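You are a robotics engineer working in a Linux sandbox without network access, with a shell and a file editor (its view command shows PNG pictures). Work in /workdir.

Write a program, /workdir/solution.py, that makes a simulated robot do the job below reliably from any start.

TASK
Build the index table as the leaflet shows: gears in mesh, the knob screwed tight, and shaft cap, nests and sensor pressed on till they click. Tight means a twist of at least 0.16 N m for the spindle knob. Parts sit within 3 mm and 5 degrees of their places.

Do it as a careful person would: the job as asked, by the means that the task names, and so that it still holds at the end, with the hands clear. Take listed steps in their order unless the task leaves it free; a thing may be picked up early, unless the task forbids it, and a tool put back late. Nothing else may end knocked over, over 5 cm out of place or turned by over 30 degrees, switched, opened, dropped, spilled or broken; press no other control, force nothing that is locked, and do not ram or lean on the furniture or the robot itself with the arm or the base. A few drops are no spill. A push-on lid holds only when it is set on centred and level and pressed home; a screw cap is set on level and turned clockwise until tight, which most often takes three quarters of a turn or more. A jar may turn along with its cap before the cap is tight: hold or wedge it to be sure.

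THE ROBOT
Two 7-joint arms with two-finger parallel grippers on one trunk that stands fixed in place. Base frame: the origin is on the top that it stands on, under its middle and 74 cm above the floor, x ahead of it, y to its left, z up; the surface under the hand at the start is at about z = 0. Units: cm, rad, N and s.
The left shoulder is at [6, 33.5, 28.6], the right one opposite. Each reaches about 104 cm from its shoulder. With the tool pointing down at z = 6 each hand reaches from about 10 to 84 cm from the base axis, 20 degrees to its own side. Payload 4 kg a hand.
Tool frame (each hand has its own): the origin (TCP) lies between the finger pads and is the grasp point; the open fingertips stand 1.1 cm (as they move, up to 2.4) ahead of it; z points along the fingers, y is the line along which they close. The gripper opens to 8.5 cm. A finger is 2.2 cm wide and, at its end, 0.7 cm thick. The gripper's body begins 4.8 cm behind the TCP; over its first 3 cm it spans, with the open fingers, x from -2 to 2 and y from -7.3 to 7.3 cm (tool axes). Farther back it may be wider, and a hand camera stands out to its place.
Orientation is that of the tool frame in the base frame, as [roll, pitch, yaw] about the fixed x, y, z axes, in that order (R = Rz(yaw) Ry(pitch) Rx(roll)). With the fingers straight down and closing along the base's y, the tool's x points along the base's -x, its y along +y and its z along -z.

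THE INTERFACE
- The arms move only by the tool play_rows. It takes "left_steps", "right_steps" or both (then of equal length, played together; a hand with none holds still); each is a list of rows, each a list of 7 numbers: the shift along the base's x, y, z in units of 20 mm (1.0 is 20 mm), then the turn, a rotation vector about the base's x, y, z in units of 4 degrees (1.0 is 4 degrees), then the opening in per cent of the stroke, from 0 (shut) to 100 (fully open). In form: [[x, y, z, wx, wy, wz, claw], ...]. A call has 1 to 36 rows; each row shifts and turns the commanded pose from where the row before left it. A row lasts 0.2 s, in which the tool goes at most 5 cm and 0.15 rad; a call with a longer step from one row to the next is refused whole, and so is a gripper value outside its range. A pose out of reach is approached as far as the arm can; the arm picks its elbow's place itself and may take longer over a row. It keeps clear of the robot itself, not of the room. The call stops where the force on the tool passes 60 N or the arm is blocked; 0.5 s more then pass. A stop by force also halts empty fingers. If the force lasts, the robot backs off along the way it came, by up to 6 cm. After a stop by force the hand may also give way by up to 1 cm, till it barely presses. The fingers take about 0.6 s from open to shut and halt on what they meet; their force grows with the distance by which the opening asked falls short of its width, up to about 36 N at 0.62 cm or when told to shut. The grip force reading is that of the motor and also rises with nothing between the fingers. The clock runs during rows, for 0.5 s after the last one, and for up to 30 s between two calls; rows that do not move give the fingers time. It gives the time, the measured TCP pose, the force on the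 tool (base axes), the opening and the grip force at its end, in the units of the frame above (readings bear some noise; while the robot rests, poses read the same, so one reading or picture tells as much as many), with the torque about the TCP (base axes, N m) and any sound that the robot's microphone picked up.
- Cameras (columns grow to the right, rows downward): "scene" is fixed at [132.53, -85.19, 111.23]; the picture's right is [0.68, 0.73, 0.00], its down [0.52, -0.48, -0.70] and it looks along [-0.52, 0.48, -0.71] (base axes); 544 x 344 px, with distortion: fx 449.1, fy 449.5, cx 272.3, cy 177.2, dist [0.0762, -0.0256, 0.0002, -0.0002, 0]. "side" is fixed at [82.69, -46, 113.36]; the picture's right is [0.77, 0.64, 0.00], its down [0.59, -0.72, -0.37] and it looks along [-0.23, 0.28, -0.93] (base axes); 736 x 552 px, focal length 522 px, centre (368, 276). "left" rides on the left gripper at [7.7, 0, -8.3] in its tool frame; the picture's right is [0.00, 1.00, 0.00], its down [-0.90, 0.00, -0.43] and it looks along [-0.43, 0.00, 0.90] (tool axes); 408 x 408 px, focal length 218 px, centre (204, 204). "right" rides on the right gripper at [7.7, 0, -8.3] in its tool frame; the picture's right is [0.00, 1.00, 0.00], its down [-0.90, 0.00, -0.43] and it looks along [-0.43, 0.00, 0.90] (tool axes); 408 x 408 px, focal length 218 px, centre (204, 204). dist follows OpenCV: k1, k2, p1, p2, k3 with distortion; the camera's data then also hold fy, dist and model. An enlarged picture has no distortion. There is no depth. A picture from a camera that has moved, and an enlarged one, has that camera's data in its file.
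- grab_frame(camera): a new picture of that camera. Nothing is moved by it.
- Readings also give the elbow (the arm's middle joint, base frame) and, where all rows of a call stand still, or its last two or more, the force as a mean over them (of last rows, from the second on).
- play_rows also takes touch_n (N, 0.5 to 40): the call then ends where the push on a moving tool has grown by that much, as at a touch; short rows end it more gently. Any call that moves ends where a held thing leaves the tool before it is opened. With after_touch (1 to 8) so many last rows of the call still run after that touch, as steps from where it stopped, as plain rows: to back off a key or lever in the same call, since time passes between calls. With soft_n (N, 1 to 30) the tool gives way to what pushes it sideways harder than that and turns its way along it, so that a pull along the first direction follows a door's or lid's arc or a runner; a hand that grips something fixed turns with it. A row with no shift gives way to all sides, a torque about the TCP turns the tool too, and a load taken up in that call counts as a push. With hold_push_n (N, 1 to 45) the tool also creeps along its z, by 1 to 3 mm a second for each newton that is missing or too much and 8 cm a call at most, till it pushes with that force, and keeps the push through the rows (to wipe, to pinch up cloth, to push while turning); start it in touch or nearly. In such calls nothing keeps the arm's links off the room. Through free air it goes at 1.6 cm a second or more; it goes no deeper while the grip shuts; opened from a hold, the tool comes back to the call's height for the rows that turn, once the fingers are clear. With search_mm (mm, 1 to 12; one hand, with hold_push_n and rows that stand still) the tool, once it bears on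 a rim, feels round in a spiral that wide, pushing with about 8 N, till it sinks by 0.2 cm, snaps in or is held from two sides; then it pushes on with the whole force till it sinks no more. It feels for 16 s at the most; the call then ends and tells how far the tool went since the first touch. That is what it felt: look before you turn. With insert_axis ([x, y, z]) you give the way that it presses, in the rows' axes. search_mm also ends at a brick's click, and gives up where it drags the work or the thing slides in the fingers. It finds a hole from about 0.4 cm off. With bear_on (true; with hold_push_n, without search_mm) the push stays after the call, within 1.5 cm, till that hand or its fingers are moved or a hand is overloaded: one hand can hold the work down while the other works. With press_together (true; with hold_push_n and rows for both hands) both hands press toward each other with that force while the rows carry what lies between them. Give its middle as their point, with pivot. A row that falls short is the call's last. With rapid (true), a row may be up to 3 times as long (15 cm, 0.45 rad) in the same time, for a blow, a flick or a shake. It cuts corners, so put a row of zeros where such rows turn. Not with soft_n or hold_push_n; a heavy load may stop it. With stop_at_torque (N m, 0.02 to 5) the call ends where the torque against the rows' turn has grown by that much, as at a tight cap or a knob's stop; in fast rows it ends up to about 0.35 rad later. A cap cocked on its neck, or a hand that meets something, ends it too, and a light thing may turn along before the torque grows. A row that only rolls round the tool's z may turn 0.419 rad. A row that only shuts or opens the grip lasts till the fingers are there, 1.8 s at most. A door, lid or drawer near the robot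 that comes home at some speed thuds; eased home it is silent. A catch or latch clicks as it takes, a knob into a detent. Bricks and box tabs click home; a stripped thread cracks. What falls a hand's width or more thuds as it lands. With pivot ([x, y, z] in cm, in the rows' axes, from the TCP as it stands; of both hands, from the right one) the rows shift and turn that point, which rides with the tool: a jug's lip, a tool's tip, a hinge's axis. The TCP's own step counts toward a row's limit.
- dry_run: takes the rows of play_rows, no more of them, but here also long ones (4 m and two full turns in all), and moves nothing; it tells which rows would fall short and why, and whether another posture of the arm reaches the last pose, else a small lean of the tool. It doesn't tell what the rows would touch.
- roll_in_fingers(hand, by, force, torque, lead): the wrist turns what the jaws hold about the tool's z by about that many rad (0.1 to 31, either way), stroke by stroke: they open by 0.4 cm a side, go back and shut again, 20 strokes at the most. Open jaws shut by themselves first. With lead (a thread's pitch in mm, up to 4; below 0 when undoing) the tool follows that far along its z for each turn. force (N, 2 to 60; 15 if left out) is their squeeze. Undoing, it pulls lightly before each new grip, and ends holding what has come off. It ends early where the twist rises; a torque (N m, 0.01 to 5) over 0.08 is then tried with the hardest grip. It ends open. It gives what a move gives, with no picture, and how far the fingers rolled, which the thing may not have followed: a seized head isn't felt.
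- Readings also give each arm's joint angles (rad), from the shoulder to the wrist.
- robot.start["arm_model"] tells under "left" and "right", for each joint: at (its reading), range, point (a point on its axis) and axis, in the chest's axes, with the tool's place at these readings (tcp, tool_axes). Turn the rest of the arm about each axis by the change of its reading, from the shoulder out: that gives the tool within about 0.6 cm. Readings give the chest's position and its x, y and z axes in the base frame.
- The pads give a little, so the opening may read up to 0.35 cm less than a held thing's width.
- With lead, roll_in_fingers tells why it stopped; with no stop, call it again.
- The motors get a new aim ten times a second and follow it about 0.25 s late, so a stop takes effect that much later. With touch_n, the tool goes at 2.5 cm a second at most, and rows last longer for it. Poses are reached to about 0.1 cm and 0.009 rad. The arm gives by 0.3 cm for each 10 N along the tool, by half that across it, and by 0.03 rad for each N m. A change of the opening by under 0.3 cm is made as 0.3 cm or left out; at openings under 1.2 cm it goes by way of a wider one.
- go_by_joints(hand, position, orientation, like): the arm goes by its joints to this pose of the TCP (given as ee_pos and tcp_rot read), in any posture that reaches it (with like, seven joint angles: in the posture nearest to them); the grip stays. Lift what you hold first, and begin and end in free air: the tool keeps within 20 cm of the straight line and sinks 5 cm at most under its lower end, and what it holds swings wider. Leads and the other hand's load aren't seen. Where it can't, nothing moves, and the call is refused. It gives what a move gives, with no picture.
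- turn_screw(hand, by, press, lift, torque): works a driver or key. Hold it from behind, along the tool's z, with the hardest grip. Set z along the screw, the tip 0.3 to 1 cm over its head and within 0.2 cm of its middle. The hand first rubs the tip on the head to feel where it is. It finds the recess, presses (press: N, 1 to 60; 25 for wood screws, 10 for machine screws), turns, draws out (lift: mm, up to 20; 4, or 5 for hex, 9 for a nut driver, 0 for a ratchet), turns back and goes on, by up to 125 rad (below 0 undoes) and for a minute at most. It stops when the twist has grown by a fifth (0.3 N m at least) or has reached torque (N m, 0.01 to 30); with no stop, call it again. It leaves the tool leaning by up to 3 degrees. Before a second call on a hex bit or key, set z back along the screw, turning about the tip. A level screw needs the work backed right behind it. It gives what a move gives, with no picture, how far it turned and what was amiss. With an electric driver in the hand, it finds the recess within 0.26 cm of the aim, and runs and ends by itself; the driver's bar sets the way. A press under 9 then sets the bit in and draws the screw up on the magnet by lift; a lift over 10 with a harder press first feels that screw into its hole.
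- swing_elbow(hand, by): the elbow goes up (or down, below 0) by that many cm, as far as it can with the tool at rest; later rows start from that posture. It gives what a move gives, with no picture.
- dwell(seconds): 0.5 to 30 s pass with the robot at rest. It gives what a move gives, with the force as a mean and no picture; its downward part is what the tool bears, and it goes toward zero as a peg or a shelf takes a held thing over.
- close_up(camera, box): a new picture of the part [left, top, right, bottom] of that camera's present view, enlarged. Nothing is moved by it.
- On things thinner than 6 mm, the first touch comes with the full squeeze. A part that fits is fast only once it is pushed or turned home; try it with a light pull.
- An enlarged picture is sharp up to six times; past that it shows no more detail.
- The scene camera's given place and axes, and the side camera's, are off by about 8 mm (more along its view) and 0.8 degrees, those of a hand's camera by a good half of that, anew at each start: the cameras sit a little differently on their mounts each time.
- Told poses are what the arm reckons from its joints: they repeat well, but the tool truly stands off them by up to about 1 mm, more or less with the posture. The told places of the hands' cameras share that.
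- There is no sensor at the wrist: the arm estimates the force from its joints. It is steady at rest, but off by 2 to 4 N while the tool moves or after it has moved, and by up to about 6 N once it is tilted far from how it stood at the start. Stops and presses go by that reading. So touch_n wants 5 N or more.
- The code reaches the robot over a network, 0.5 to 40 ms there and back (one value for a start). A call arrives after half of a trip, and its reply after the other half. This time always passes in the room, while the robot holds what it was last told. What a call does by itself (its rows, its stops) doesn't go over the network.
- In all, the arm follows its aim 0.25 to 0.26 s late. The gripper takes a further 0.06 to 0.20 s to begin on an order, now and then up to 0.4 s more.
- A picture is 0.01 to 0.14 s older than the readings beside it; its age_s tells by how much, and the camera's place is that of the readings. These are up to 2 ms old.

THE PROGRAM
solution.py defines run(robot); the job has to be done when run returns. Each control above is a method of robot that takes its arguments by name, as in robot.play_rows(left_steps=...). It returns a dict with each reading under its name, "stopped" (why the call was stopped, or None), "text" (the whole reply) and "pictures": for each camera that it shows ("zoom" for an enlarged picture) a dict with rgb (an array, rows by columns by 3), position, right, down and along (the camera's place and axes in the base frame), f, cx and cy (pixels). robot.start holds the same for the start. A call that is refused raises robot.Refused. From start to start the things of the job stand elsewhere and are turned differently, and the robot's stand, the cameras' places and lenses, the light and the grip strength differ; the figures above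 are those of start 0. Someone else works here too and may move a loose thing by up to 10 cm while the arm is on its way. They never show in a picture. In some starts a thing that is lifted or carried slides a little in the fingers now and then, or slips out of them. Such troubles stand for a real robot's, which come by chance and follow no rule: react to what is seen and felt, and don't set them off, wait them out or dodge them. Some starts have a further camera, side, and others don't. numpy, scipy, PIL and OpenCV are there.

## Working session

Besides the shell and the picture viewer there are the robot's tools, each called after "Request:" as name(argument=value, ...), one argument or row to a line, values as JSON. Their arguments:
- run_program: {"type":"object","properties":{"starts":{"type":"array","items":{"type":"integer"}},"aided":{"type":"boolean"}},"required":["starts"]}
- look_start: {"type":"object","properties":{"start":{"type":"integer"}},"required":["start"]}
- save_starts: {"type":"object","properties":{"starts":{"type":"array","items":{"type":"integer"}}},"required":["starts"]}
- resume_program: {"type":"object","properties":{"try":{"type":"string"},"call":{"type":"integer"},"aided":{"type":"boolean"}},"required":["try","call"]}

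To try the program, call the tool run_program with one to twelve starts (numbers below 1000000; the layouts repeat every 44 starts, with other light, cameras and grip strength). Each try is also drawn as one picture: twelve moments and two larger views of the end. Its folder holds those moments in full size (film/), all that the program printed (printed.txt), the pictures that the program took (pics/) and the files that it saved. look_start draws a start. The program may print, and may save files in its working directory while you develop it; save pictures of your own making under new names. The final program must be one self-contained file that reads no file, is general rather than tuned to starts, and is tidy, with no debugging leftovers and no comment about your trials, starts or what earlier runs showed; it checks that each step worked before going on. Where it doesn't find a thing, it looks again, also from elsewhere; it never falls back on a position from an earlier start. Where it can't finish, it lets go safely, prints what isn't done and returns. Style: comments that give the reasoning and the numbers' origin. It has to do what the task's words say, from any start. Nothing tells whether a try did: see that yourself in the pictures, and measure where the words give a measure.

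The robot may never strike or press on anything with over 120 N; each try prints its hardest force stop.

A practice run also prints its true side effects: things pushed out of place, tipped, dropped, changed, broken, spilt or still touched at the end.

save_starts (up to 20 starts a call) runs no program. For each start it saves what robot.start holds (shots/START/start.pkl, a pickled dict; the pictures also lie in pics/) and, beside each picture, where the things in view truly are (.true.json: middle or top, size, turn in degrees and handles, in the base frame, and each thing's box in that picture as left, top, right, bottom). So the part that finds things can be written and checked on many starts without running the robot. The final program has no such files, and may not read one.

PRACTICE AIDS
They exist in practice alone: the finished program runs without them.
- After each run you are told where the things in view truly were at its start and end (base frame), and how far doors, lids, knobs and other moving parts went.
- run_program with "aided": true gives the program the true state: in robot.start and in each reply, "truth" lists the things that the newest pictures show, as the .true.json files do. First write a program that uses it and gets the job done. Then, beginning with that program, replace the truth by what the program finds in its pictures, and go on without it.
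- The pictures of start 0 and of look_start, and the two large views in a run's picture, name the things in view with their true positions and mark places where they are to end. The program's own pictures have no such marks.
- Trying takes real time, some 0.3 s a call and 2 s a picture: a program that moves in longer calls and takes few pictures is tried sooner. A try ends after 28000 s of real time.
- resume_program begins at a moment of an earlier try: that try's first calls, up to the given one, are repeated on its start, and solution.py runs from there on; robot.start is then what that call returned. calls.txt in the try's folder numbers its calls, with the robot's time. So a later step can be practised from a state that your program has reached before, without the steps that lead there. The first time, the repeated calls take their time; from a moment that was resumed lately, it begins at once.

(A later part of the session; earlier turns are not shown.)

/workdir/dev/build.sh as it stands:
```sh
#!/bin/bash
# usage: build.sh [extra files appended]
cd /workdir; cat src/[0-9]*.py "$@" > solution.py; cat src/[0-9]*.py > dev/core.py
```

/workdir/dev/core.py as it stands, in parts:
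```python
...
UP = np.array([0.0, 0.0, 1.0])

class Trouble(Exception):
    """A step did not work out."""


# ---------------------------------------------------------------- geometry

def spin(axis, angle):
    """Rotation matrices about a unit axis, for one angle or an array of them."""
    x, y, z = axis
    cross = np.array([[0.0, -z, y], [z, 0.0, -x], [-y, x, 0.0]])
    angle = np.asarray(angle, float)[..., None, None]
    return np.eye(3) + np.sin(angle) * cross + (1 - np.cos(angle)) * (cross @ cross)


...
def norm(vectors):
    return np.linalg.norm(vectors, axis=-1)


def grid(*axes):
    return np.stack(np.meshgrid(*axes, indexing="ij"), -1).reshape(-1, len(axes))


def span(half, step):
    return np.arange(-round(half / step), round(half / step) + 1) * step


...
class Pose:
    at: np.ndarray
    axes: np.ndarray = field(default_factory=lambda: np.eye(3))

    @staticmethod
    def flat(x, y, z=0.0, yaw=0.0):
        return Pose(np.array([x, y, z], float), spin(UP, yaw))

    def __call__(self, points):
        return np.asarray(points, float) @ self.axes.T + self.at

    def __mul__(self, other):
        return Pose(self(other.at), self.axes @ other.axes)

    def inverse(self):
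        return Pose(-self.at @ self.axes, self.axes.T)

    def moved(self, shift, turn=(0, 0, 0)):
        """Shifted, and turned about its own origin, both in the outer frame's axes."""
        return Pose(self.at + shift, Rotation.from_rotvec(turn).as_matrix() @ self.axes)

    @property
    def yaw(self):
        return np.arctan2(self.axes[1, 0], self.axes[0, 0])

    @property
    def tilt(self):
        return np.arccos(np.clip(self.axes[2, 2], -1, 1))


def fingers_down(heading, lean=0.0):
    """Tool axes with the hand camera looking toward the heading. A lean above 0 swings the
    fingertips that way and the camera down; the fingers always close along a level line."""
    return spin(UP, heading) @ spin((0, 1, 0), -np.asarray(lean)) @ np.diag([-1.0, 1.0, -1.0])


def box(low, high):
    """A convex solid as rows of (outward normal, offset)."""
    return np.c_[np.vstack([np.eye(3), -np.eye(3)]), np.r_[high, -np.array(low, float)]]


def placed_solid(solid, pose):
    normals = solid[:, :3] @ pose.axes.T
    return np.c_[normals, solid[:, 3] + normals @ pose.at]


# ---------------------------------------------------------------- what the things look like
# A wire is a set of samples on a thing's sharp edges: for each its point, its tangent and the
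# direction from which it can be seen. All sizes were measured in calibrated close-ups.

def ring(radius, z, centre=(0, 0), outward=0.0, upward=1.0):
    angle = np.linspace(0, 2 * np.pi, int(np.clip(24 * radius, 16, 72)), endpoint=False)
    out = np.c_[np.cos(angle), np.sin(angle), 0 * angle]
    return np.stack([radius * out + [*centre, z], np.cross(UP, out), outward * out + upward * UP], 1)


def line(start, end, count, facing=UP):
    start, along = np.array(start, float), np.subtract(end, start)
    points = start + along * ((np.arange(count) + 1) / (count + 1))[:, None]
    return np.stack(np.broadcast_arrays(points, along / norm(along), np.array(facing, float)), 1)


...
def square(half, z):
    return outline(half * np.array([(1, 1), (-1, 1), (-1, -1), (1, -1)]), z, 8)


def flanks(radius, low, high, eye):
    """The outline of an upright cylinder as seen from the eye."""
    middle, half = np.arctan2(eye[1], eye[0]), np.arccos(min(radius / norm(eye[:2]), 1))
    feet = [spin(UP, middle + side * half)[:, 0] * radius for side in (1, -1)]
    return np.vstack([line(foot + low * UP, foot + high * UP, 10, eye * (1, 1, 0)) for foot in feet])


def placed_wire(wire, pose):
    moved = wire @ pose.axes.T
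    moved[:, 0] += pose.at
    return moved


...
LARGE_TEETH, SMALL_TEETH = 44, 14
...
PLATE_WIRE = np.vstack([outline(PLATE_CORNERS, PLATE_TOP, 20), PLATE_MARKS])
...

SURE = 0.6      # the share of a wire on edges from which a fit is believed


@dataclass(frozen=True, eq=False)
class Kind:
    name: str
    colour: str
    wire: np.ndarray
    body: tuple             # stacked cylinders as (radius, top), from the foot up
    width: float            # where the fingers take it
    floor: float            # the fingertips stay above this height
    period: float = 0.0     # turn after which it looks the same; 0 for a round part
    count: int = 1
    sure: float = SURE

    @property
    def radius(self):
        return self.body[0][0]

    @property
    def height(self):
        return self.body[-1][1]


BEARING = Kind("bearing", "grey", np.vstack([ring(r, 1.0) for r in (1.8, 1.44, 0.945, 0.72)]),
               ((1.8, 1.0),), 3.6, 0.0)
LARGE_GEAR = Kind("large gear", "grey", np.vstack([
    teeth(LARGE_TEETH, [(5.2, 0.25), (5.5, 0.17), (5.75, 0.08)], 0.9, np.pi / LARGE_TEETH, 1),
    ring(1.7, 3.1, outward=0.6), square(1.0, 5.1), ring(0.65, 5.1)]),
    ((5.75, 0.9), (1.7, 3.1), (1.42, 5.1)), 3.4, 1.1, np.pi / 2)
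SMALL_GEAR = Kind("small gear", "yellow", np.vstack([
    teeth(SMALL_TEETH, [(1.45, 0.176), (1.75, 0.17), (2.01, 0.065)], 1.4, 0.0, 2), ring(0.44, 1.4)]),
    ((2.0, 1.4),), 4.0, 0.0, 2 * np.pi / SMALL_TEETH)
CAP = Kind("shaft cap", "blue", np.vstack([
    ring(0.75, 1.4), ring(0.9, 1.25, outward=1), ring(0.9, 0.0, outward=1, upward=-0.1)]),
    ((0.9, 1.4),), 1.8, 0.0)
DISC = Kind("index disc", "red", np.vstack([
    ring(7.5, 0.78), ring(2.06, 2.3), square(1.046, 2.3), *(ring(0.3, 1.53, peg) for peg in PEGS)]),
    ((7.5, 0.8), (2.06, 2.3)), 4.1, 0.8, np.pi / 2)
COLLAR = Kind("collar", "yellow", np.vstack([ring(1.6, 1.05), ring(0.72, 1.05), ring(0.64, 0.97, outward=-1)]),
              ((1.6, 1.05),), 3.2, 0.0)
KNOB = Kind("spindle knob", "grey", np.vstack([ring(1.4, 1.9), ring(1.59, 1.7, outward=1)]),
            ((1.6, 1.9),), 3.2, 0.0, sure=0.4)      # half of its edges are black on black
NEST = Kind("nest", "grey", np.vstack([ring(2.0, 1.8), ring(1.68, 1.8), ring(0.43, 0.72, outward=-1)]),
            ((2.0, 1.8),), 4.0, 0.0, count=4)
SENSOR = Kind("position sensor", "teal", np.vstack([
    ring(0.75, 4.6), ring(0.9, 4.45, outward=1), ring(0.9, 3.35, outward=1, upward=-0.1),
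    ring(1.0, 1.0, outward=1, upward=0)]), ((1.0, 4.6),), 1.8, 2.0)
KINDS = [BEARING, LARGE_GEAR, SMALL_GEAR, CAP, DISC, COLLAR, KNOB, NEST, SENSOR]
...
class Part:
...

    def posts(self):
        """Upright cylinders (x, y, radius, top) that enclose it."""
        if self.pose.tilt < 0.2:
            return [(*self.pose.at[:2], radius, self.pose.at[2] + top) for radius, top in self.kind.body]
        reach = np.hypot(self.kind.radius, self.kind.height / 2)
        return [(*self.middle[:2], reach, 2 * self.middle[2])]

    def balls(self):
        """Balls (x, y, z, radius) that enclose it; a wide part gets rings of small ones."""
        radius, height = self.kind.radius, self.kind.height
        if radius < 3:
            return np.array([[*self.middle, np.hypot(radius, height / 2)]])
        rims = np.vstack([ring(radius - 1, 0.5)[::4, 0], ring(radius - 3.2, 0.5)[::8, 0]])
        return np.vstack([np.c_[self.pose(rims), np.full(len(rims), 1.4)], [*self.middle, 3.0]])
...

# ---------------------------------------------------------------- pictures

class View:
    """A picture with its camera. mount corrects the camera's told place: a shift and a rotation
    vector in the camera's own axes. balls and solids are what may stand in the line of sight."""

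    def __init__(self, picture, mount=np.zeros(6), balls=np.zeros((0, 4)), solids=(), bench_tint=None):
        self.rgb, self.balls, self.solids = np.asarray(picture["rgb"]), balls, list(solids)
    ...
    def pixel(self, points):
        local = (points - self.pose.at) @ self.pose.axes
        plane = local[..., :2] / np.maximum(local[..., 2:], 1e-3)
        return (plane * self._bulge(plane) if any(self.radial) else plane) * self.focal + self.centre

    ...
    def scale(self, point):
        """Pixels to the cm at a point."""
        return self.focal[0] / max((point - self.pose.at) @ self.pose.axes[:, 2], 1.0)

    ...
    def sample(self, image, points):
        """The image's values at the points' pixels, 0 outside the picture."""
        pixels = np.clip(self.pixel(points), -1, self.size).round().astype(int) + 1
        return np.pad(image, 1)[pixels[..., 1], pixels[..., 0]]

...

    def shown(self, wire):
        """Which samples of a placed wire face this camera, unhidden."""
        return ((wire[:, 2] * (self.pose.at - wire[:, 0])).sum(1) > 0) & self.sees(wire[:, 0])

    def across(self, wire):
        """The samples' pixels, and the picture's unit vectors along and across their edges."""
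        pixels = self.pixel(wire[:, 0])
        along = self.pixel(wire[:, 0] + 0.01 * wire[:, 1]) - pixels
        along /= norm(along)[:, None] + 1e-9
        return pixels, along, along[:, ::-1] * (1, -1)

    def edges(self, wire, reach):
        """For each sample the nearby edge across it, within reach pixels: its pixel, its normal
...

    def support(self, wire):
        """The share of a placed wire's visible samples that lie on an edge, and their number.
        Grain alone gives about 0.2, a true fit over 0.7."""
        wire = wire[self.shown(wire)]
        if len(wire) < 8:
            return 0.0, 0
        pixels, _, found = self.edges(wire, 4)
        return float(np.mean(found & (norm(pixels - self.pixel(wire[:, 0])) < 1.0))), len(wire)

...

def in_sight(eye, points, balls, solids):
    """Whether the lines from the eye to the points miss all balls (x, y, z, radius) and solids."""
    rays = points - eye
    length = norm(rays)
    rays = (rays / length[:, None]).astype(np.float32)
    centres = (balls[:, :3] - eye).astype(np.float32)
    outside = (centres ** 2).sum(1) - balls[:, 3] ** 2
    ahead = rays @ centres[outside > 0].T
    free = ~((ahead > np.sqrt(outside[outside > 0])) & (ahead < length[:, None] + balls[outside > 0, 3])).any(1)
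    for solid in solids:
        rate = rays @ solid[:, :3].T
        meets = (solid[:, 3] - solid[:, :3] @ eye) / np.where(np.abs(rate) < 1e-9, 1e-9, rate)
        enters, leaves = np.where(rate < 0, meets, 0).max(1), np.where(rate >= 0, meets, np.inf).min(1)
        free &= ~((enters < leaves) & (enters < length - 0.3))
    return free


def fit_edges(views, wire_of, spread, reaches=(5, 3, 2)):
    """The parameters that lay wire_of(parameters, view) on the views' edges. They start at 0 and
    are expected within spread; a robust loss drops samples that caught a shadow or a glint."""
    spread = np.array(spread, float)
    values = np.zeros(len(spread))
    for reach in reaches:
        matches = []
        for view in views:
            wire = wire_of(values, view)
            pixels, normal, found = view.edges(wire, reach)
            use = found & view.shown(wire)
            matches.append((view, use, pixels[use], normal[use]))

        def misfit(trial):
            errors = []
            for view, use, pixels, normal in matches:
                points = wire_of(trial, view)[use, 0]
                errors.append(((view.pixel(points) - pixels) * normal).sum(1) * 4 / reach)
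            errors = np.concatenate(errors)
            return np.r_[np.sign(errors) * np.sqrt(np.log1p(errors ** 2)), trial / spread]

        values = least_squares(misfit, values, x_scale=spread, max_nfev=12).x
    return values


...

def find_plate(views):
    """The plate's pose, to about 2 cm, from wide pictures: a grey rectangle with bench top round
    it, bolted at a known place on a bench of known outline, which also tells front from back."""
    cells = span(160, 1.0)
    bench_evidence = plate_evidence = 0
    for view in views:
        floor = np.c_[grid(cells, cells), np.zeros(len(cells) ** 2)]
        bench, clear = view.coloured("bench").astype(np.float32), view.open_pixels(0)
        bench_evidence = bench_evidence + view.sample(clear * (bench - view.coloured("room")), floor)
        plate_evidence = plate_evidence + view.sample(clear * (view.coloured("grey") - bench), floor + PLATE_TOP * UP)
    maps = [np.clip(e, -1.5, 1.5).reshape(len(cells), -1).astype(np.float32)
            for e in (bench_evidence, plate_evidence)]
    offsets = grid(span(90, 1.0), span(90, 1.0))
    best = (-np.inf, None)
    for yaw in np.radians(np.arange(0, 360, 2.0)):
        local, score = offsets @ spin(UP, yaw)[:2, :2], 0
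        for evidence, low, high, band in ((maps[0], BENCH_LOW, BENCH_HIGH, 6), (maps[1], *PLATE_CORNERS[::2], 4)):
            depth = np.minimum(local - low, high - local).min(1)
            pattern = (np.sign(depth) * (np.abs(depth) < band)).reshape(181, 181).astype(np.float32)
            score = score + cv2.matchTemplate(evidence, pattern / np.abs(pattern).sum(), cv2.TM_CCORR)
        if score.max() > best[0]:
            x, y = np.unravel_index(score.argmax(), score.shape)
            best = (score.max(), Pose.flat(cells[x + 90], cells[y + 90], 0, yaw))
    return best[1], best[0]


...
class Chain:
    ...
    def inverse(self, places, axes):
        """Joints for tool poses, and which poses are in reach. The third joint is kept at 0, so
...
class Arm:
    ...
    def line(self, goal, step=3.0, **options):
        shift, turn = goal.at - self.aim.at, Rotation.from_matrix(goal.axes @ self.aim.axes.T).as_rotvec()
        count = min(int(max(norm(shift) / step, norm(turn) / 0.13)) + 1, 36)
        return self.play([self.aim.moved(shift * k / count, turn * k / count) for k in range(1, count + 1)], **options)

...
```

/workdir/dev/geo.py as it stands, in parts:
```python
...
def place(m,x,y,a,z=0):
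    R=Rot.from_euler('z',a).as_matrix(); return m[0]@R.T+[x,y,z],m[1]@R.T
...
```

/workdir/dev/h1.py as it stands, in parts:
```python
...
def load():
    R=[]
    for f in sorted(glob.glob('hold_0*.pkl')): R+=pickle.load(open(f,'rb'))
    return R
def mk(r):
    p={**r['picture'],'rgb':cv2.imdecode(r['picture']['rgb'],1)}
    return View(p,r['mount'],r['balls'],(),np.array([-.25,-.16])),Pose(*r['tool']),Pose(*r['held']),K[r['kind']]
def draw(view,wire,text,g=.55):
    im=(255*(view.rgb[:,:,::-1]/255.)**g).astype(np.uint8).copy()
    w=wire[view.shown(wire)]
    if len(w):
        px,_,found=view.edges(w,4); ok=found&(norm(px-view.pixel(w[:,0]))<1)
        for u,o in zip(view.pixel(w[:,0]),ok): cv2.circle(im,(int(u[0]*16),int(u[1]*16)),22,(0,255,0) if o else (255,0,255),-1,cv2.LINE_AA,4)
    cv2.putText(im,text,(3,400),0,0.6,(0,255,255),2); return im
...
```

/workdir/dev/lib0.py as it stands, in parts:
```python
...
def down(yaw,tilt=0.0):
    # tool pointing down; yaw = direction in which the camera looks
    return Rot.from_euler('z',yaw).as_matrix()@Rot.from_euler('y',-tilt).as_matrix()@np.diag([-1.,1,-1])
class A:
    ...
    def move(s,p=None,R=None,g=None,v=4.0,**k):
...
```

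```bash
cd /workdir; cp -r src /tmp/src_v2; python - <<'EOF'
import re
def sub(f, a, b, n=1):
    s=open(f).read(); assert s.count(a)>=1, (f, a); assert n!=1 or s.count(a)==1, (f,a,s.count(a)); open(f,'w').write(s.replace(a,b))
f='src/10_head.py'
sub(f,'''class Trouble(Exception):
    """A step did not work out."""
''','''class Trouble(Exception):
    """A step did not work out."""


class Refusal(Trouble):
    """The robot would not make a move."""
''')
sub(f,'''    @property
    def yaw(self):
        return np.arctan2(self.axes[1, 0], self.axes[0, 0])
''','''    def spun(self, angles):
        return [self * Pose.flat(0, 0, 0, angle) for angle in angles]

    @property
    def yaw(self):
        """Of a thing on its side, the heading of its own z."""
        if abs(self.axes[2, 2]) < 0.7:
            return np.arctan2(self.axes[1, 2], self.axes[0, 2])
        return np.arctan2(-self.axes[0, 1], self.axes[1, 1])
''')
sub(f,'''def flanks(radius, low, high, eye):
    """The outline of an upright cylinder as seen from the eye."""
    middle, half = np.arctan2(eye[1], eye[0]), np.arccos(min(radius / norm(eye[:2]), 1))
    feet = [spin(UP, middle + side * half)[:, 0] * radius for side in (1, -1)]
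    return np.vstack([line(foot + low * UP, foot + high * UP, 10, eye * (1, 1, 0)) for foot in feet])
''','''def flanks(radius, low, high, eye):
    """The outline of a cylinder round the z axis as seen from the eye."""
    middle, half = np.arctan2(eye[1], eye[0]), np.arccos(min(radius / norm(eye[:2]), 1))
    feet = [spin(UP, middle + side * half)[:, 0] * radius for side in (1, -1)]
    return np.vstack([line(foot + low * UP, foot + high * UP, 10, eye * (1, 1, 0)) for foot in feet])
''')
sub(f,'''    count: int = 1
    sure: float = SURE

    @property
    def radius(self):
        return self.body[0][0]

    @property
    def height(self):
        return self.body[-1][1]
''','''    count: int = 1
    under: np.ndarray = None    # the edges of its foot, if it is narrow enough to fall over

    @property
    def radius(self):
        return self.body[0][0]

    @property
    def height(self):
        return self.body[-1][1]

    @property
    def reach(self):
        return np.hypot(self.radius, self.height / 2)

    def all_round(self, eye):
        """Its wire from any side."""
        return np.vstack([self.wire, self.under, flanks(self.width / 2, 0.2, self.height - 0.2, eye)])

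    def resting(self, spot, yaw=0.0, tilt=0.0):
        """Its pose with the middle over a spot: upright, on its side or upside down."""
        axes = spin(UP, yaw) @ spin((0, 1, 0), tilt)
        lift = self.radius if tilt == ON_SIDE else self.height / 2
        return Pose(spot + lift * UP - self.height / 2 * axes[:, 2], axes)


def underside(radius, bore):
    return np.vstack([ring(radius, 0.0, outward=1, upward=-1), ring(bore, 0.0, upward=-1)])
''')
sub(f,'''SURE = 0.6      # the share of a wire on edges from which a fit is believed
''','''SURE = 0.6      # the share of a wire on edges from which a fit is believed
ON_SIDE, UPSIDE_DOWN = np.pi / 2, np.pi
''')
sub(f,'''               ((1.8, 1.0),), 3.6, 0.0)''','''               ((1.8, 1.0),), 3.6, 0.0, under=underside(1.8, 0.72))''')
sub(f,'''    ((2.0, 1.4),), 4.0, 0.0, 2 * np.pi / SMALL_TEETH)''','''    ((2.0, 1.4),), 4.0, 0.0, 2 * np.pi / SMALL_TEETH, under=underside(1.9, 0.44))''')
sub(f,'''    ((0.9, 1.4),), 1.8, 0.0)''','''    ((0.9, 1.4),), 1.8, 0.0, under=underside(0.9, 0.44))''')
sub(f,'''              ((1.6, 1.05),), 3.2, 0.0)''','''              ((1.6, 1.05),), 3.2, 0.0, under=underside(1.6, 0.72))''')
sub(f,'''            ((1.6, 1.9),), 3.2, 0.0, sure=0.4)      # half of its edges are black on black''','''            ((1.6, 1.9),), 3.2, 0.0, under=underside(1.3, 0.5))''')
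sub(f,'''            ((2.0, 1.8),), 4.0, 0.0, count=4)''','''            ((2.0, 1.8),), 4.0, 0.0, count=4, under=underside(2.0, 0.43))''')
sub(f,'''    ring(1.0, 1.0, outward=1, upward=0)]), ((1.0, 4.6),), 1.8, 2.0)''','''    ring(1.0, 1.0, outward=1, upward=0), ring(1.0, 0.0, outward=1, upward=-0.1)]),
    ((1.0, 4.6),), 1.8, 2.0, under=underside(1.0, 0.6))''')
sub(f,'''    def posts(self):
        """Upright cylinders (x, y, radius, top) that enclose it."""
        if self.pose.tilt < 0.2:
            return [(*self.pose.at[:2], radius, self.pose.at[2] + top) for radius, top in self.kind.body]
        reach = np.hypot(self.kind.radius, self.kind.height / 2)
        return [(*self.middle[:2], reach, 2 * self.middle[2])]

    def balls(self):
        """Balls (x, y, z, radius) that enclose it; a wide part gets rings of small ones."""
        radius, height = self.kind.radius, self.kind.height
        if radius < 3:
            return np.array([[*self.middle, np.hypot(radius, height / 2)]])
''','''    @property
    def tilt(self):
        """0, ON_SIDE or UPSIDE_DOWN, whichever is nearest."""
        return ON_SIDE * round(self.pose.tilt / ON_SIDE)

    @property
    def spot(self):
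        """The point under its middle of what it rests on."""
        return self.middle - (self.kind.radius if self.tilt == ON_SIDE else self.kind.height / 2) * UP

    def face(self):
        """Points on its upper side that have the colour of its kind."""
        radius, top = self.kind.body[0]
        if self.tilt == ON_SIDE:
            return self.pose(line(0.75 * top * UP, 0.95 * top * UP, 8)[:, 0]) + 0.8 * radius * UP
        return self.pose(ring(0.65 * radius, 0.0 if self.tilt else top)[:, 0])

    def posts(self):
        """Upright cylinders (x, y, radius, top) that enclose it."""
        if self.tilt:
            return [(*self.middle[:2], self.kind.reach, 2 * self.middle[2] - self.spot[2])]
        return [(*self.pose.at[:2], radius, self.pose.at[2] + top) for radius, top in self.kind.body]

    def balls(self):
        """Balls (x, y, z, radius) that enclose it; a wide part gets rings of small ones."""
        radius = self.kind.radius
        if radius < 3:
            return np.array([[*self.middle, self.kind.reach]])
''')

f='src/20_vision.py'
sub(f,'''    def shown(self, wire):''','''    def place(self, wire, pose):
        """A wire at a pose. One with flanks is given as a function of the eye's place."""
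        return placed_wire(wire(pose.inverse()(self.pose.at)) if callable(wire) else wire, pose)

    def shown(self, wire):''')
s=open(f).read()
a=s.index('    def support(self, wire):'); b=s.index('def in_sight(')
s=s[:a]+'''    def support(self, wire, pose):
        """The share of a wire's visible samples that lie on an edge: grain alone gives about 0.2,
        a true fit over 0.7. Where both sides of a sample are black, a missing edge tells little."""
        wire = self.place(wire, pose)
        wire = wire[self.shown(wire)]
        if len(wire) < 8:
            return 0.0
        pixels, normal, found = self.edges(wire, 4)
        hits = found & (norm(pixels - self.pixel(wire[:, 0])) < 1.0)
        sides = (self.pixel(wire[:, 0]) + np.multiply.outer((-4, 4), normal)).astype(np.float32)
        lit = cv2.remap(self.smooth, sides[..., 0], sides[..., 1], cv2.INTER_LINEAR).max((0, 2)) > DARK
        return hits.sum() / np.where(hits | lit, 1, 0.3).sum()

    def search(self, wire, guesses, half, step, axes=np.eye(3)[:2]):
        """The best pose on rasters round the guesses, shifted along two axes: the one whose
        samples meet the most contrast across their edges and not along them."""
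        sigma = max(0.6 * step * self.scale(guesses[0].at), 0.6)
        blurred = cv2.GaussianBlur(self.smooth, (0, 0), sigma)
        gx, gy = (cv2.Sobel(blurred, -1, *order) * np.hypot(sigma, 1) / 8 for order in ((1, 0), (0, 1)))
        # Doubled angles make an edge's two polarities alike; 3 grey levels is a faint edge.
        power = (gx ** 2 + gy ** 2).sum(-1)
        weight = 1 / (power + 3 * np.sqrt(power) + 1)
        cos2, sin2 = (gx ** 2 - gy ** 2).sum(-1) * weight, (2 * gx * gy).sum(-1) * weight
        field_ = np.pad(cos2 + 1j * sin2, 1)
        shifts = grid(span(half, step), span(half, step)) @ axes
        best = (-np.inf, guesses[0])
        for guess in guesses:
            placed = self.place(wire, guess)
            placed = placed[self.shown(placed)]
            if len(placed) < 8:
                continue
            normal = self.across(placed)[2] @ (1, -1j)
            pixels = np.clip(self.pixel(placed[:, 0] + shifts[:, None]), -1, self.size).round().astype(int) + 1
            score = (field_[pixels[..., 1], pixels[..., 0]] * normal ** 2).real.mean(1)
            if score.max() > best[0]:
                best = (score.max(), guess.moved(shifts[score.argmax()]))
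        return best[1]

    def refine(self, wire, pose, spread, frame=np.eye(3)):
        """A pose fitted to the edges. spread is how far it may be off: a shift, then a turn, in
        the frame's axes. A robust loss drops samples that caught a shadow or a glint."""
        spread, values = np.array(spread, float), np.zeros(6)

        def moved(trial):
            return pose.moved(frame @ trial[:3], frame @ trial[3:])

        for reach in (5, 3, 2):
            placed = self.place(wire, moved(values))
            pixels, normal, found = self.edges(placed, reach)
            use = found & self.shown(placed)
            points = moved(values).inverse()(placed[use, 0])

            def misfit(trial):
                errors = ((self.pixel(moved(trial)(points)) - pixels[use]) * normal[use]).sum(1) * 4 / reach
                return np.r_[np.sign(errors) * np.sqrt(np.log1p(errors ** 2)), trial / spread]

            values = least_squares(misfit, values, x_scale=spread, max_nfev=12).x
        return moved(values)


'''+s[b:]
a=s.index('def fit_edges('); b=s.index('def find_plate(')
s=s[:a]+'''def match_upright(view, kind, guess, half):
    """An upright part's pose on the level of the guess and within half of it."""
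    pose, turns = guess, (0.0,)
    if kind is SMALL_GEAR:
        turns = np.arange(6) * kind.period / 6
    if kind is LARGE_GEAR:      # its teeth first, then the tooth that the square points at
        pitch = 2 * np.pi / LARGE_TEETH
        pose = view.search(np.vstack([ring(5.4, 0.9), kind.wire[-56:]]), [pose], half, 0.25)
        pose = view.search(kind.wire, pose.spun(np.arange(6) * pitch / 6), min(half, 0.7), 0.1)
        pose = view.search(square(1.0, 5.1), pose.spun(np.arange(LARGE_TEETH // 4) * pitch), 0.2, 0.1)
        half, turns = 0.2, span(pitch / 6, pitch / 6)
    if kind is DISC:            # its rim first, then the turn of the pegs and the square
        pose = view.search(ring(7.5, 0.78), [pose], half, 0.2)
        half, turns = 0.3, np.arange(60) * kind.period / 60
    pose = view.search(kind.wire, pose.spun(turns), half, 0.1)
    return view.refine(kind.wire, pose, (0.3, 0.3, FIXED, FIXED, FIXED, 0.1 if kind.period else FIXED))


def match_fallen(view, kind, guess, half):
    """The pose of a part on its side or upside down like the guess, within half of it and half a radian."""
    spot, tilt = Part(kind, guess).spot, Part(kind, guess).tilt
    for half, step, turn in ((half, 0.15, 0.5), (0.2, 0.05, 0.1)):
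        yaws = guess.yaw + span(turn * (tilt == ON_SIDE), turn / 4)
        guess = view.search(kind.all_round, [kind.resting(spot, yaw, tilt) for yaw in yaws], half, step)
        spot = Part(kind, guess).spot
    return view.refine(kind.all_round, guess, (0.1, 0.1, FIXED, FIXED, FIXED, 0.05 if tilt == ON_SIDE else FIXED))


def match_part(view, guess, half):
    """A part like the guess as the picture shows it, and how well it fits: 0 if its colour is wrong."""
    kind = guess.kind
    part = Part(kind, (match_fallen if guess.tilt else match_upright)(view, kind, guess.pose, half))
    coloured = view.sample(view.coloured(kind.colour), part.face()).mean() > 0.4
    return part, coloured * view.support(kind.all_round if guess.tilt else kind.wire, part.pose)


def match_held(view, tool, held):
    """A held part's pose in the tool's frame, and how well it fits. Between the pads it can slide
    along them, tip about the line between them, and roll a little."""
    kind, pose = held.kind, tool * held.pose
    step = max(0.03 * kind.reach, 0.06)
    for half, step, tip in ((1.2, step, 0.3), (1.5 * step, step / 2.5, 0.06)):
        tips = span(tip, min(1.5 * step / kind.reach, tip / 3))
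        rolls = span(0.2 * tip * bool(kind.period), 0.1 * tip)
        guesses = [pose.moved(0 * UP, angle * tool.axes[:, 1]) for angle in tips]
        pose = view.search(kind.wire, [each for guess in guesses for each in guess.spun(rolls)], half, step, tool.axes.T[::2])
    pose = view.refine(kind.wire, pose, (0.2, 0.05, 0.1, 0.005, 0.05, 0.1 if kind.period else FIXED), tool.axes)
    return tool.inverse() * pose, view.support(kind.wire, pose)


def match_plate(view, guess):
    """The plate's pose in a hand camera's picture. The camera may be 1 nearer or farther than
    told, and a wire of the wrong size catches on the chamfers, so several distances are tried."""
    rough, fits = view.search(PLATE_WIRE, guess.spun(span(0.09, 0.015)), 3.5, 0.35), []
    for farther in span(1.0, 0.5):
        pose = view.search(PLATE_WIRE, rough.moved(farther * view.pose.axes[:, 2]).spun(span(0.03, 0.006)), 0.8, 0.1)
        fits.append(view.refine(PLATE_WIRE, pose, (0.5, 0.5, 0.5, 0.02, 0.02, 0.03)))
    return max(fits, key=partial(view.support, PLATE_WIRE))


'''+s[b:]
s=s.replace('''# ---------------------------------------------------------------- pictures

''','''# ---------------------------------------------------------------- pictures

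FIXED = 1e-4    # the spread of a parameter that is known
DARK = 14       # under this grey level the grain drowns most edges


''')
open(f,'w').write(s)
EOF
dev/build.sh; cd dev; cat > h2.py <<'EOF'
from h1 import *
import core,time
R=load(); ims=[]; rs=np.random.default_rng(0)
for i,r in enumerate(R):
    view,tool,held,kind=mk(r); t=time.time()
    found,s=match_held(view,tool,Part(kind,held)); r['t']=time.time()-t
    tilt=Rotation.from_matrix(found.axes@held.axes.T).as_rotvec()*57.3
    # start from a disturbed hold: should come to the same pose
    h2=held.moved(np.array([rs.uniform(-.8,.8),0,rs.uniform(-.8,.8)]),(0,rs.uniform(-.2,.2),0))
    f2,s2=match_held(view,tool,Part(kind,h2)); d=norm(f2.at-found.at)
    r['s']=s; r['d']=d
    if s<0.6 or d>.08 or abs(tilt[1])>1.5 or norm(found.at-held.at)>.2:
        print(i,r['run'][4:],r['kind'],'%.2f'%s,found.at-held.at,tilt,'| %.2f d %.2f'%(s2,d))
    if s<.6 or abs(tilt[1])>1.5: ims.append(cv2.resize(draw(view,view.place(kind.wire,tool*found),'%d %.2f'%(i,s)),(306,306),interpolation=cv2.INTER_AREA))
for k in K: v=np.sort([r['s'] for r in R if r['kind']==k]); print(k,v[:8],np.median(v).round(2),'t %.1f'%np.mean([r['t'] for r in R if r['kind']==k]))
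sel=ims[-10:]
while len(sel)%5: sel.append(0*sel[0])
cv2.imwrite('a.png',np.vstack([np.hstack(sel[i:i+5]) for i in range(0,len(sel),5)]))
EOF
OMP_NUM_THREADS=1 python h2.py
```

```text
7 start3 spindle knob 0.69 [ 0.23  0.03 -0.16] [0.25 1.24 0.  ] | 0.60 d 0.39
8 start3 spindle knob 0.44 [ 0.78  0.01 -0.75] [ 0.19 -1.62 -0.  ] | 0.44 d 0.01
10 start3 spindle knob 0.75 [ 0.1   0.04 -0.08] [0.34 0.11 0.  ] | 0.28 d 1.87
22 start44 nest 0.85 [-0.29  0.02 -0.59] [ -0.07 -20.16   0.01] | 0.84 d 0.00
24 start44 nest 0.87 [-0.24 -0.   -0.58] [ -0.46 -20.43   0.08] | 0.87 d 0.00
26 start44 nest 0.86 [-0.32  0.06 -0.55] [ -0.54 -21.01   0.1 ] | 0.85 d 0.01
28 start44 nest 0.87 [-0.29  0.01 -0.56] [ -0.17 -17.89   0.03] | 0.88 d 0.00
30 start44 nest 0.85 [-0.26 -0.02 -0.43] [ -0.05 -16.2    0.01] | 0.85 d 0.00
32 start44 nest 0.92 [-0.22 -0.01 -0.42] [ -0.2  -15.07   0.03] | 0.92 d 0.00
35 start52 small gear 0.91 [-0.23 -0.09  0.19] [-0.08 -0.03  0.02] | 0.94 d 0.05
47 start52 position sensor 0.76 [-0.02 -0.01  0.02] [-0.05  0.15  0.  ] | 0.28 d 2.14
48 start52 position sensor 0.78 [-0.04  0.03  0.06] [-0.09  0.17  0.  ] | 0.32 d 1.92
50 start52 position sensor 0.76 [ 0.02 -0.    0.06] [ 0.11  0.22 -0.  ] | 0.68 d 0.65
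77 start57 position sensor 0.60 [-0.19  0.    0.22] [-0.71 -0.93  0.01] | 0.60 d 0.00
78 start57 position sensor 0.60 [-0.23 -0.05  0.23] [ 0.43 -1.02 -0.  ] | 0.65 d 0.33
79 start57 position sensor 0.51 [-0.17  0.02  0.25] [-0.5  -0.97  0.  ] | 0.53 d 0.01
80 start57 position sensor 0.52 [-0.27 -0.01  0.26] [-0.27 -1.57  0.  ] | 0.50 d 0.04
81 start57 position sensor 0.58 [-0.22  0.01  0.25] [-0.63 -1.05  0.01] | 0.66 d 0.31
104 start64 nest 0.84 [ 0.05  0.08 -0.  ] [-0.1   0.01  0.  ] | 0.72 d 0.10
112 start65 spindle knob 0.49 [ 0.51 -0.03 -0.46] [ 0.31 -3.71 -0.02] | 0.80 d 0.67
117 start65 position sensor 0.86 [ 0.18 -0.1   0.12] [0.58 0.53 0.01] | 0.88 d 0.00
118 start65 position sensor 0.67 [-0.06 -0.07  0.35] [0.01 3.22 0.  ] | 0.61 d 0.03
119 start65 position sensor 0.54 [-0.2  -0.05  1.12] [-0.27 -2.21  0.  ] | 0.81 d 0.28
144 start83 nest 0.80 [-0.08 -0.01 -0.46] [-0.   -0.33  0.  ] | 0.81 d 0.00
bearing [0.83 0.91 0.91 0.93 0.93 0.94 0.94 0.94] 0.94 t 0.3
large gear [0.7  0.73 0.74 0.74 0.75 0.77 0.77 0.78] 0.77 t 0.4
small gear [0.83 0.91 0.94 0.95 0.95 0.95 0.96 0.96] 0.95 t 1.7
shaft cap [0.63 0.69 0.7  0.73 0.74 0.76 0.78 0.79] 0.78 t 0.1
index disc [0.83 0.86 0.86 0.88 0.88 0.89 0.89 0.9 ] 0.88 t 0.3
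collar [0.79 0.83 0.84 0.84 0.85 0.85 0.85 0.85] 0.85 t 0.2
spindle knob [0.44 0.49 0.62 0.69 0.7  0.71 0.73 0.74] 0.73 t 0.2
nest [0.79 0.79 0.79 0.79 0.8  0.8  0.8  0.8 ] 0.83 t 0.3
position sensor [0.51 0.52 0.54 0.58 0.6  0.6  0.67 0.68] 0.76 t 0.2
```

```bash
cd /workdir/dev; cat > h3.py <<'EOF'
from h1 import *
R=load(); ims=[]
for i in map(int,sys.argv[1:]):
    view,tool,held,kind=mk(R[i])
    pose=view.refine(kind.wire,view.search(kind.wire,[tool*held],0.15,0.03,tool.axes.T[::2]),(0.2, 0.05, 0.1, 0.005, 0.05, 0.1 if kind.period else FIXED),tool.axes)
    f=tool.inverse()*pose; s=view.support(kind.wire,pose); print(i,s,f.at-held.at,Rotation.from_matrix(f.axes@held.axes.T).as_rotvec()*57.3)
    im=draw(view,view.place(kind.wire,pose),'%d %.2f'%(i,s),.45); ims.append(cv2.resize(im,(510,510),interpolation=cv2.INTER_CUBIC))
while len(ims)%3: ims.append(0*ims[0])
cv2.imwrite('a.png',np.vstack([np.hstack(ims[i:i+3]) for i in range(0,len(ims),3)]))
EOF
OMP_NUM_THREADS=1 python h3.py 8 112 100 77 79 118
```

```text
8 0.7011070110701109 [ 0.07  0.03 -0.01] [ 0.31  0.04 -0.  ]
112 0.8043875685557589 [ 0.05 -0.05  0.01] [-0.07 -0.19 -0.  ]
100 0.8088235294117648 [-0.03 -0.02  0.04] [ 0.08 -0.25  0.  ]
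77 0.6584362139917695 [ 0.06 -0.04  0.04] [-0.08  0.3   0.  ]
79 0.5797101449275363 [ 0.11 -0.02  0.03] [-0.02  0.16  0.  ]
118 0.642570281124498 [ 0.07 -0.07  0.04] [-0.03  0.36  0.  ]
```

View /workdir/dev/a.png

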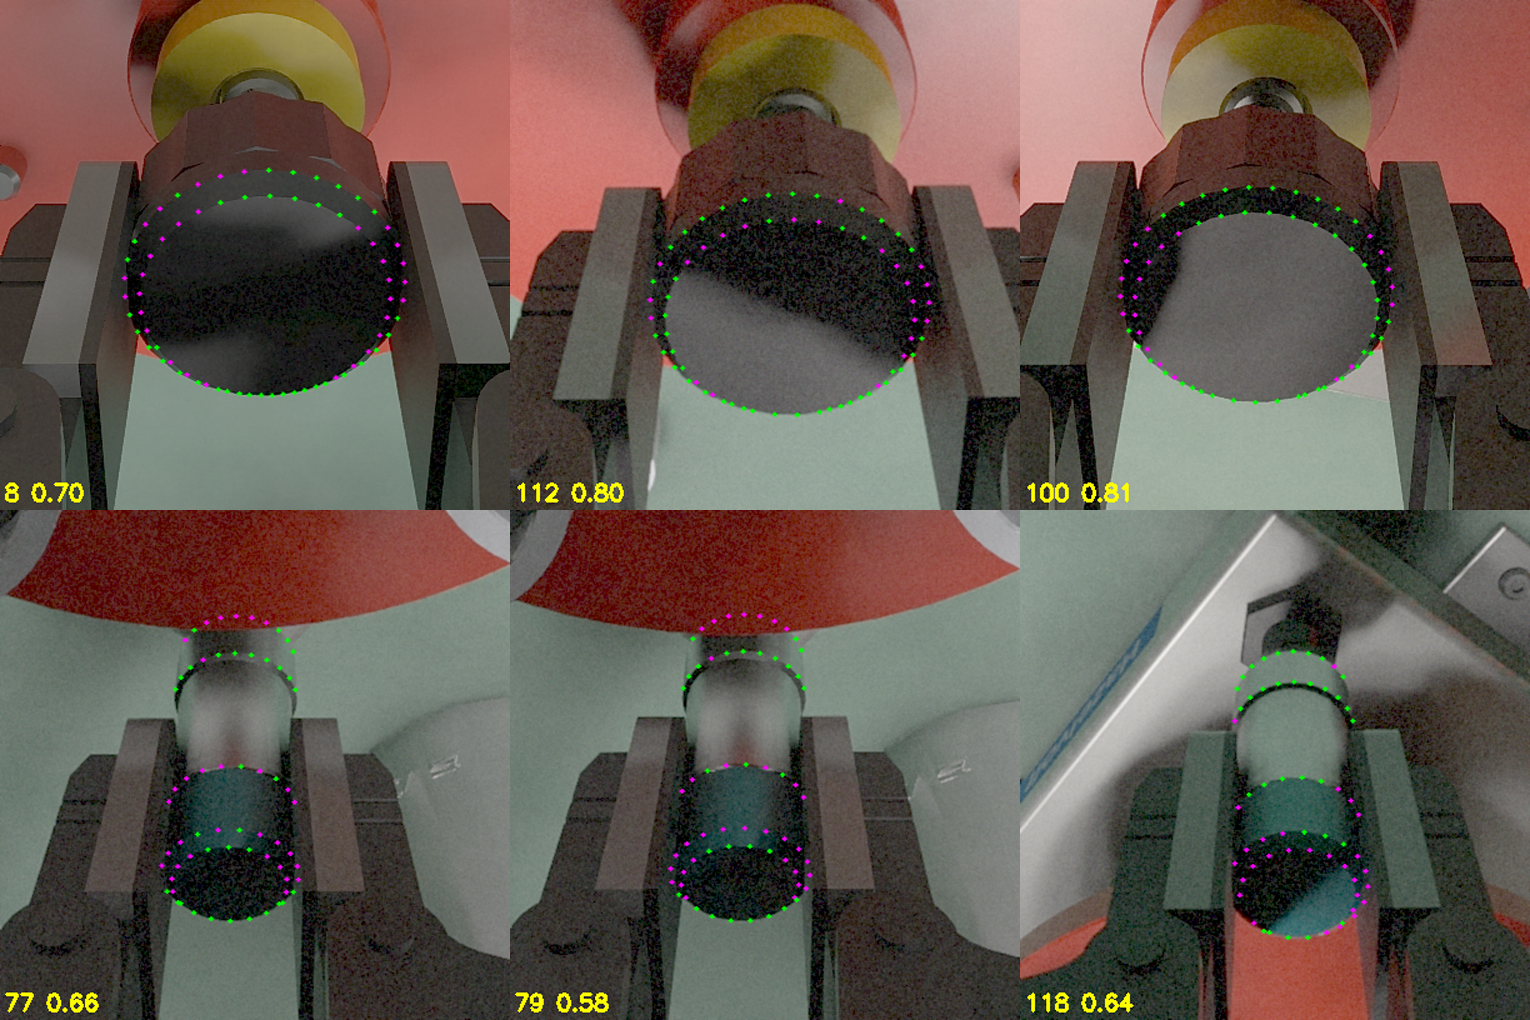

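```bash
cd /workdir; python - <<'EOF'
f='src/20_vision.py'; s=open(f).read()
a=s.index('def match_held('); b=s.index('def match_plate(')
s=s[:a]+'''def match_held(view, tool, held):
    """A held part's pose in the tool's frame, and how well it fits. Between the pads it can slide
    by about 1, tip, and roll a little. A slide along the line of sight only changes its size in
    the picture, so several distances are tried; the nearer a fit is to the known hold, the likelier."""
    kind, expected, sideways = held.kind, tool * held.pose, tool.axes[:, 1]
    sight = tool(held.middle) - view.pose.at
    plane = np.array([sight, np.cross(sight, sideways)]) / norm(sight)

    def search(pose, half, step, tip):
        tipped = [pose.moved(0 * UP, angle * sideways) for angle in span(tip, min(2 * step / kind.reach, tip / 2))]
        rolls = span(0.3 / kind.reach * bool(kind.period), step / kind.reach)
        return view.search(kind.wire, [each for guess in tipped for each in guess.spun(rolls)], half, step, plane)

    coarse = max(0.025 * kind.reach, 0.07)
    starts = [search(expected.moved(farther * plane[0]), (0, 1.2), coarse, 0.35) for farther in span(1.2, 0.4)]
    spread = (0.2, 0.05, 0.1, 0.005, 0.05, 0.1 if kind.period else FIXED)
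    fits = [view.refine(kind.wire, search(start, (0.15, 0.15), 0.4 * coarse, 0.04), spread, tool.axes)
            for start in [expected] + starts]
    pose = max(fits, key=lambda pose: view.support(kind.wire, pose) - 0.15 * np.tanh(3 * norm(pose.at - expected.at)))
    return tool.inverse() * pose, view.support(kind.wire, pose)


'''+s[b:]
s=s.replace("shifts = grid(span(half, step), span(half, step)) @ axes","shifts = grid(*(span(each, step) for each in np.broadcast_to(half, 2))) @ axes")
open(f,'w').write(s)
EOF
dev/build.sh; cd dev; OMP_NUM_THREADS=1 python h2.py
```

```text
22 start44 nest 0.84 [-0.29  0.02 -0.59] [ -0.04 -20.16   0.01] | 0.85 d 0.00
24 start44 nest 0.87 [-0.24 -0.   -0.58] [ -0.45 -20.44   0.08] | 0.87 d 0.00
26 start44 nest 0.86 [-0.32  0.06 -0.55] [ -0.54 -21.     0.1 ] | 0.85 d 0.01
28 start44 nest 0.88 [-0.29  0.01 -0.56] [ -0.18 -17.89   0.03] | 0.87 d 0.00
30 start44 nest 0.85 [-0.26 -0.02 -0.43] [ -0.06 -16.25   0.01] | 0.86 d 0.01
32 start44 nest 0.92 [-0.23 -0.01 -0.42] [ -0.21 -15.1    0.04] | 0.92 d 0.01
35 start52 small gear 0.95 [-0.18 -0.09  0.14] [-0.07  0.24 -0.02] | 0.95 d 0.00
79 start57 position sensor 0.58 [ 0.11 -0.02  0.04] [-0.04  0.21 -0.  ] | 0.58 d 0.01
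117 start65 position sensor 0.88 [ 0.18 -0.1   0.12] [0.59 0.52 0.01] | 0.88 d 0.02
119 start65 position sensor 0.79 [ 0.08 -0.1   0.9 ] [ 0.27 -0.91 -0.  ] | 0.43 d 1.29
137 start83 small gear 0.95 [-0.1  -0.    0.05] [0.17 0.25 0.03] | 0.96 d 0.11
144 start83 nest 0.81 [-0.09 -0.01 -0.46] [-0.01 -0.36  0.  ] | 0.81 d 0.00
bearing [0.85 0.92 0.92 0.93 0.93 0.94 0.95 0.95] 0.94 t 0.9
large gear [0.71 0.73 0.74 0.75 0.77 0.78 0.78 0.79] 0.78 t 1.6
small gear [0.83 0.94 0.95 0.95 0.95 0.96 0.96 0.96] 0.96 t 2.8
shaft cap [0.66 0.67 0.72 0.73 0.76 0.78 0.78 0.79] 0.78 t 0.8
index disc [0.84 0.86 0.87 0.88 0.88 0.89 0.89 0.91] 0.88 t 1.4
collar [0.81 0.84 0.85 0.85 0.85 0.85 0.86 0.86] 0.85 t 0.8
spindle knob [0.62 0.68 0.7  0.7  0.74 0.74 0.75 0.75] 0.75 t 0.8
nest [0.78 0.79 0.79 0.79 0.8  0.81 0.81 0.81] 0.84 t 0.9
position sensor [0.58 0.65 0.65 0.66 0.66 0.68 0.71 0.76] 0.79 t 0.9
```

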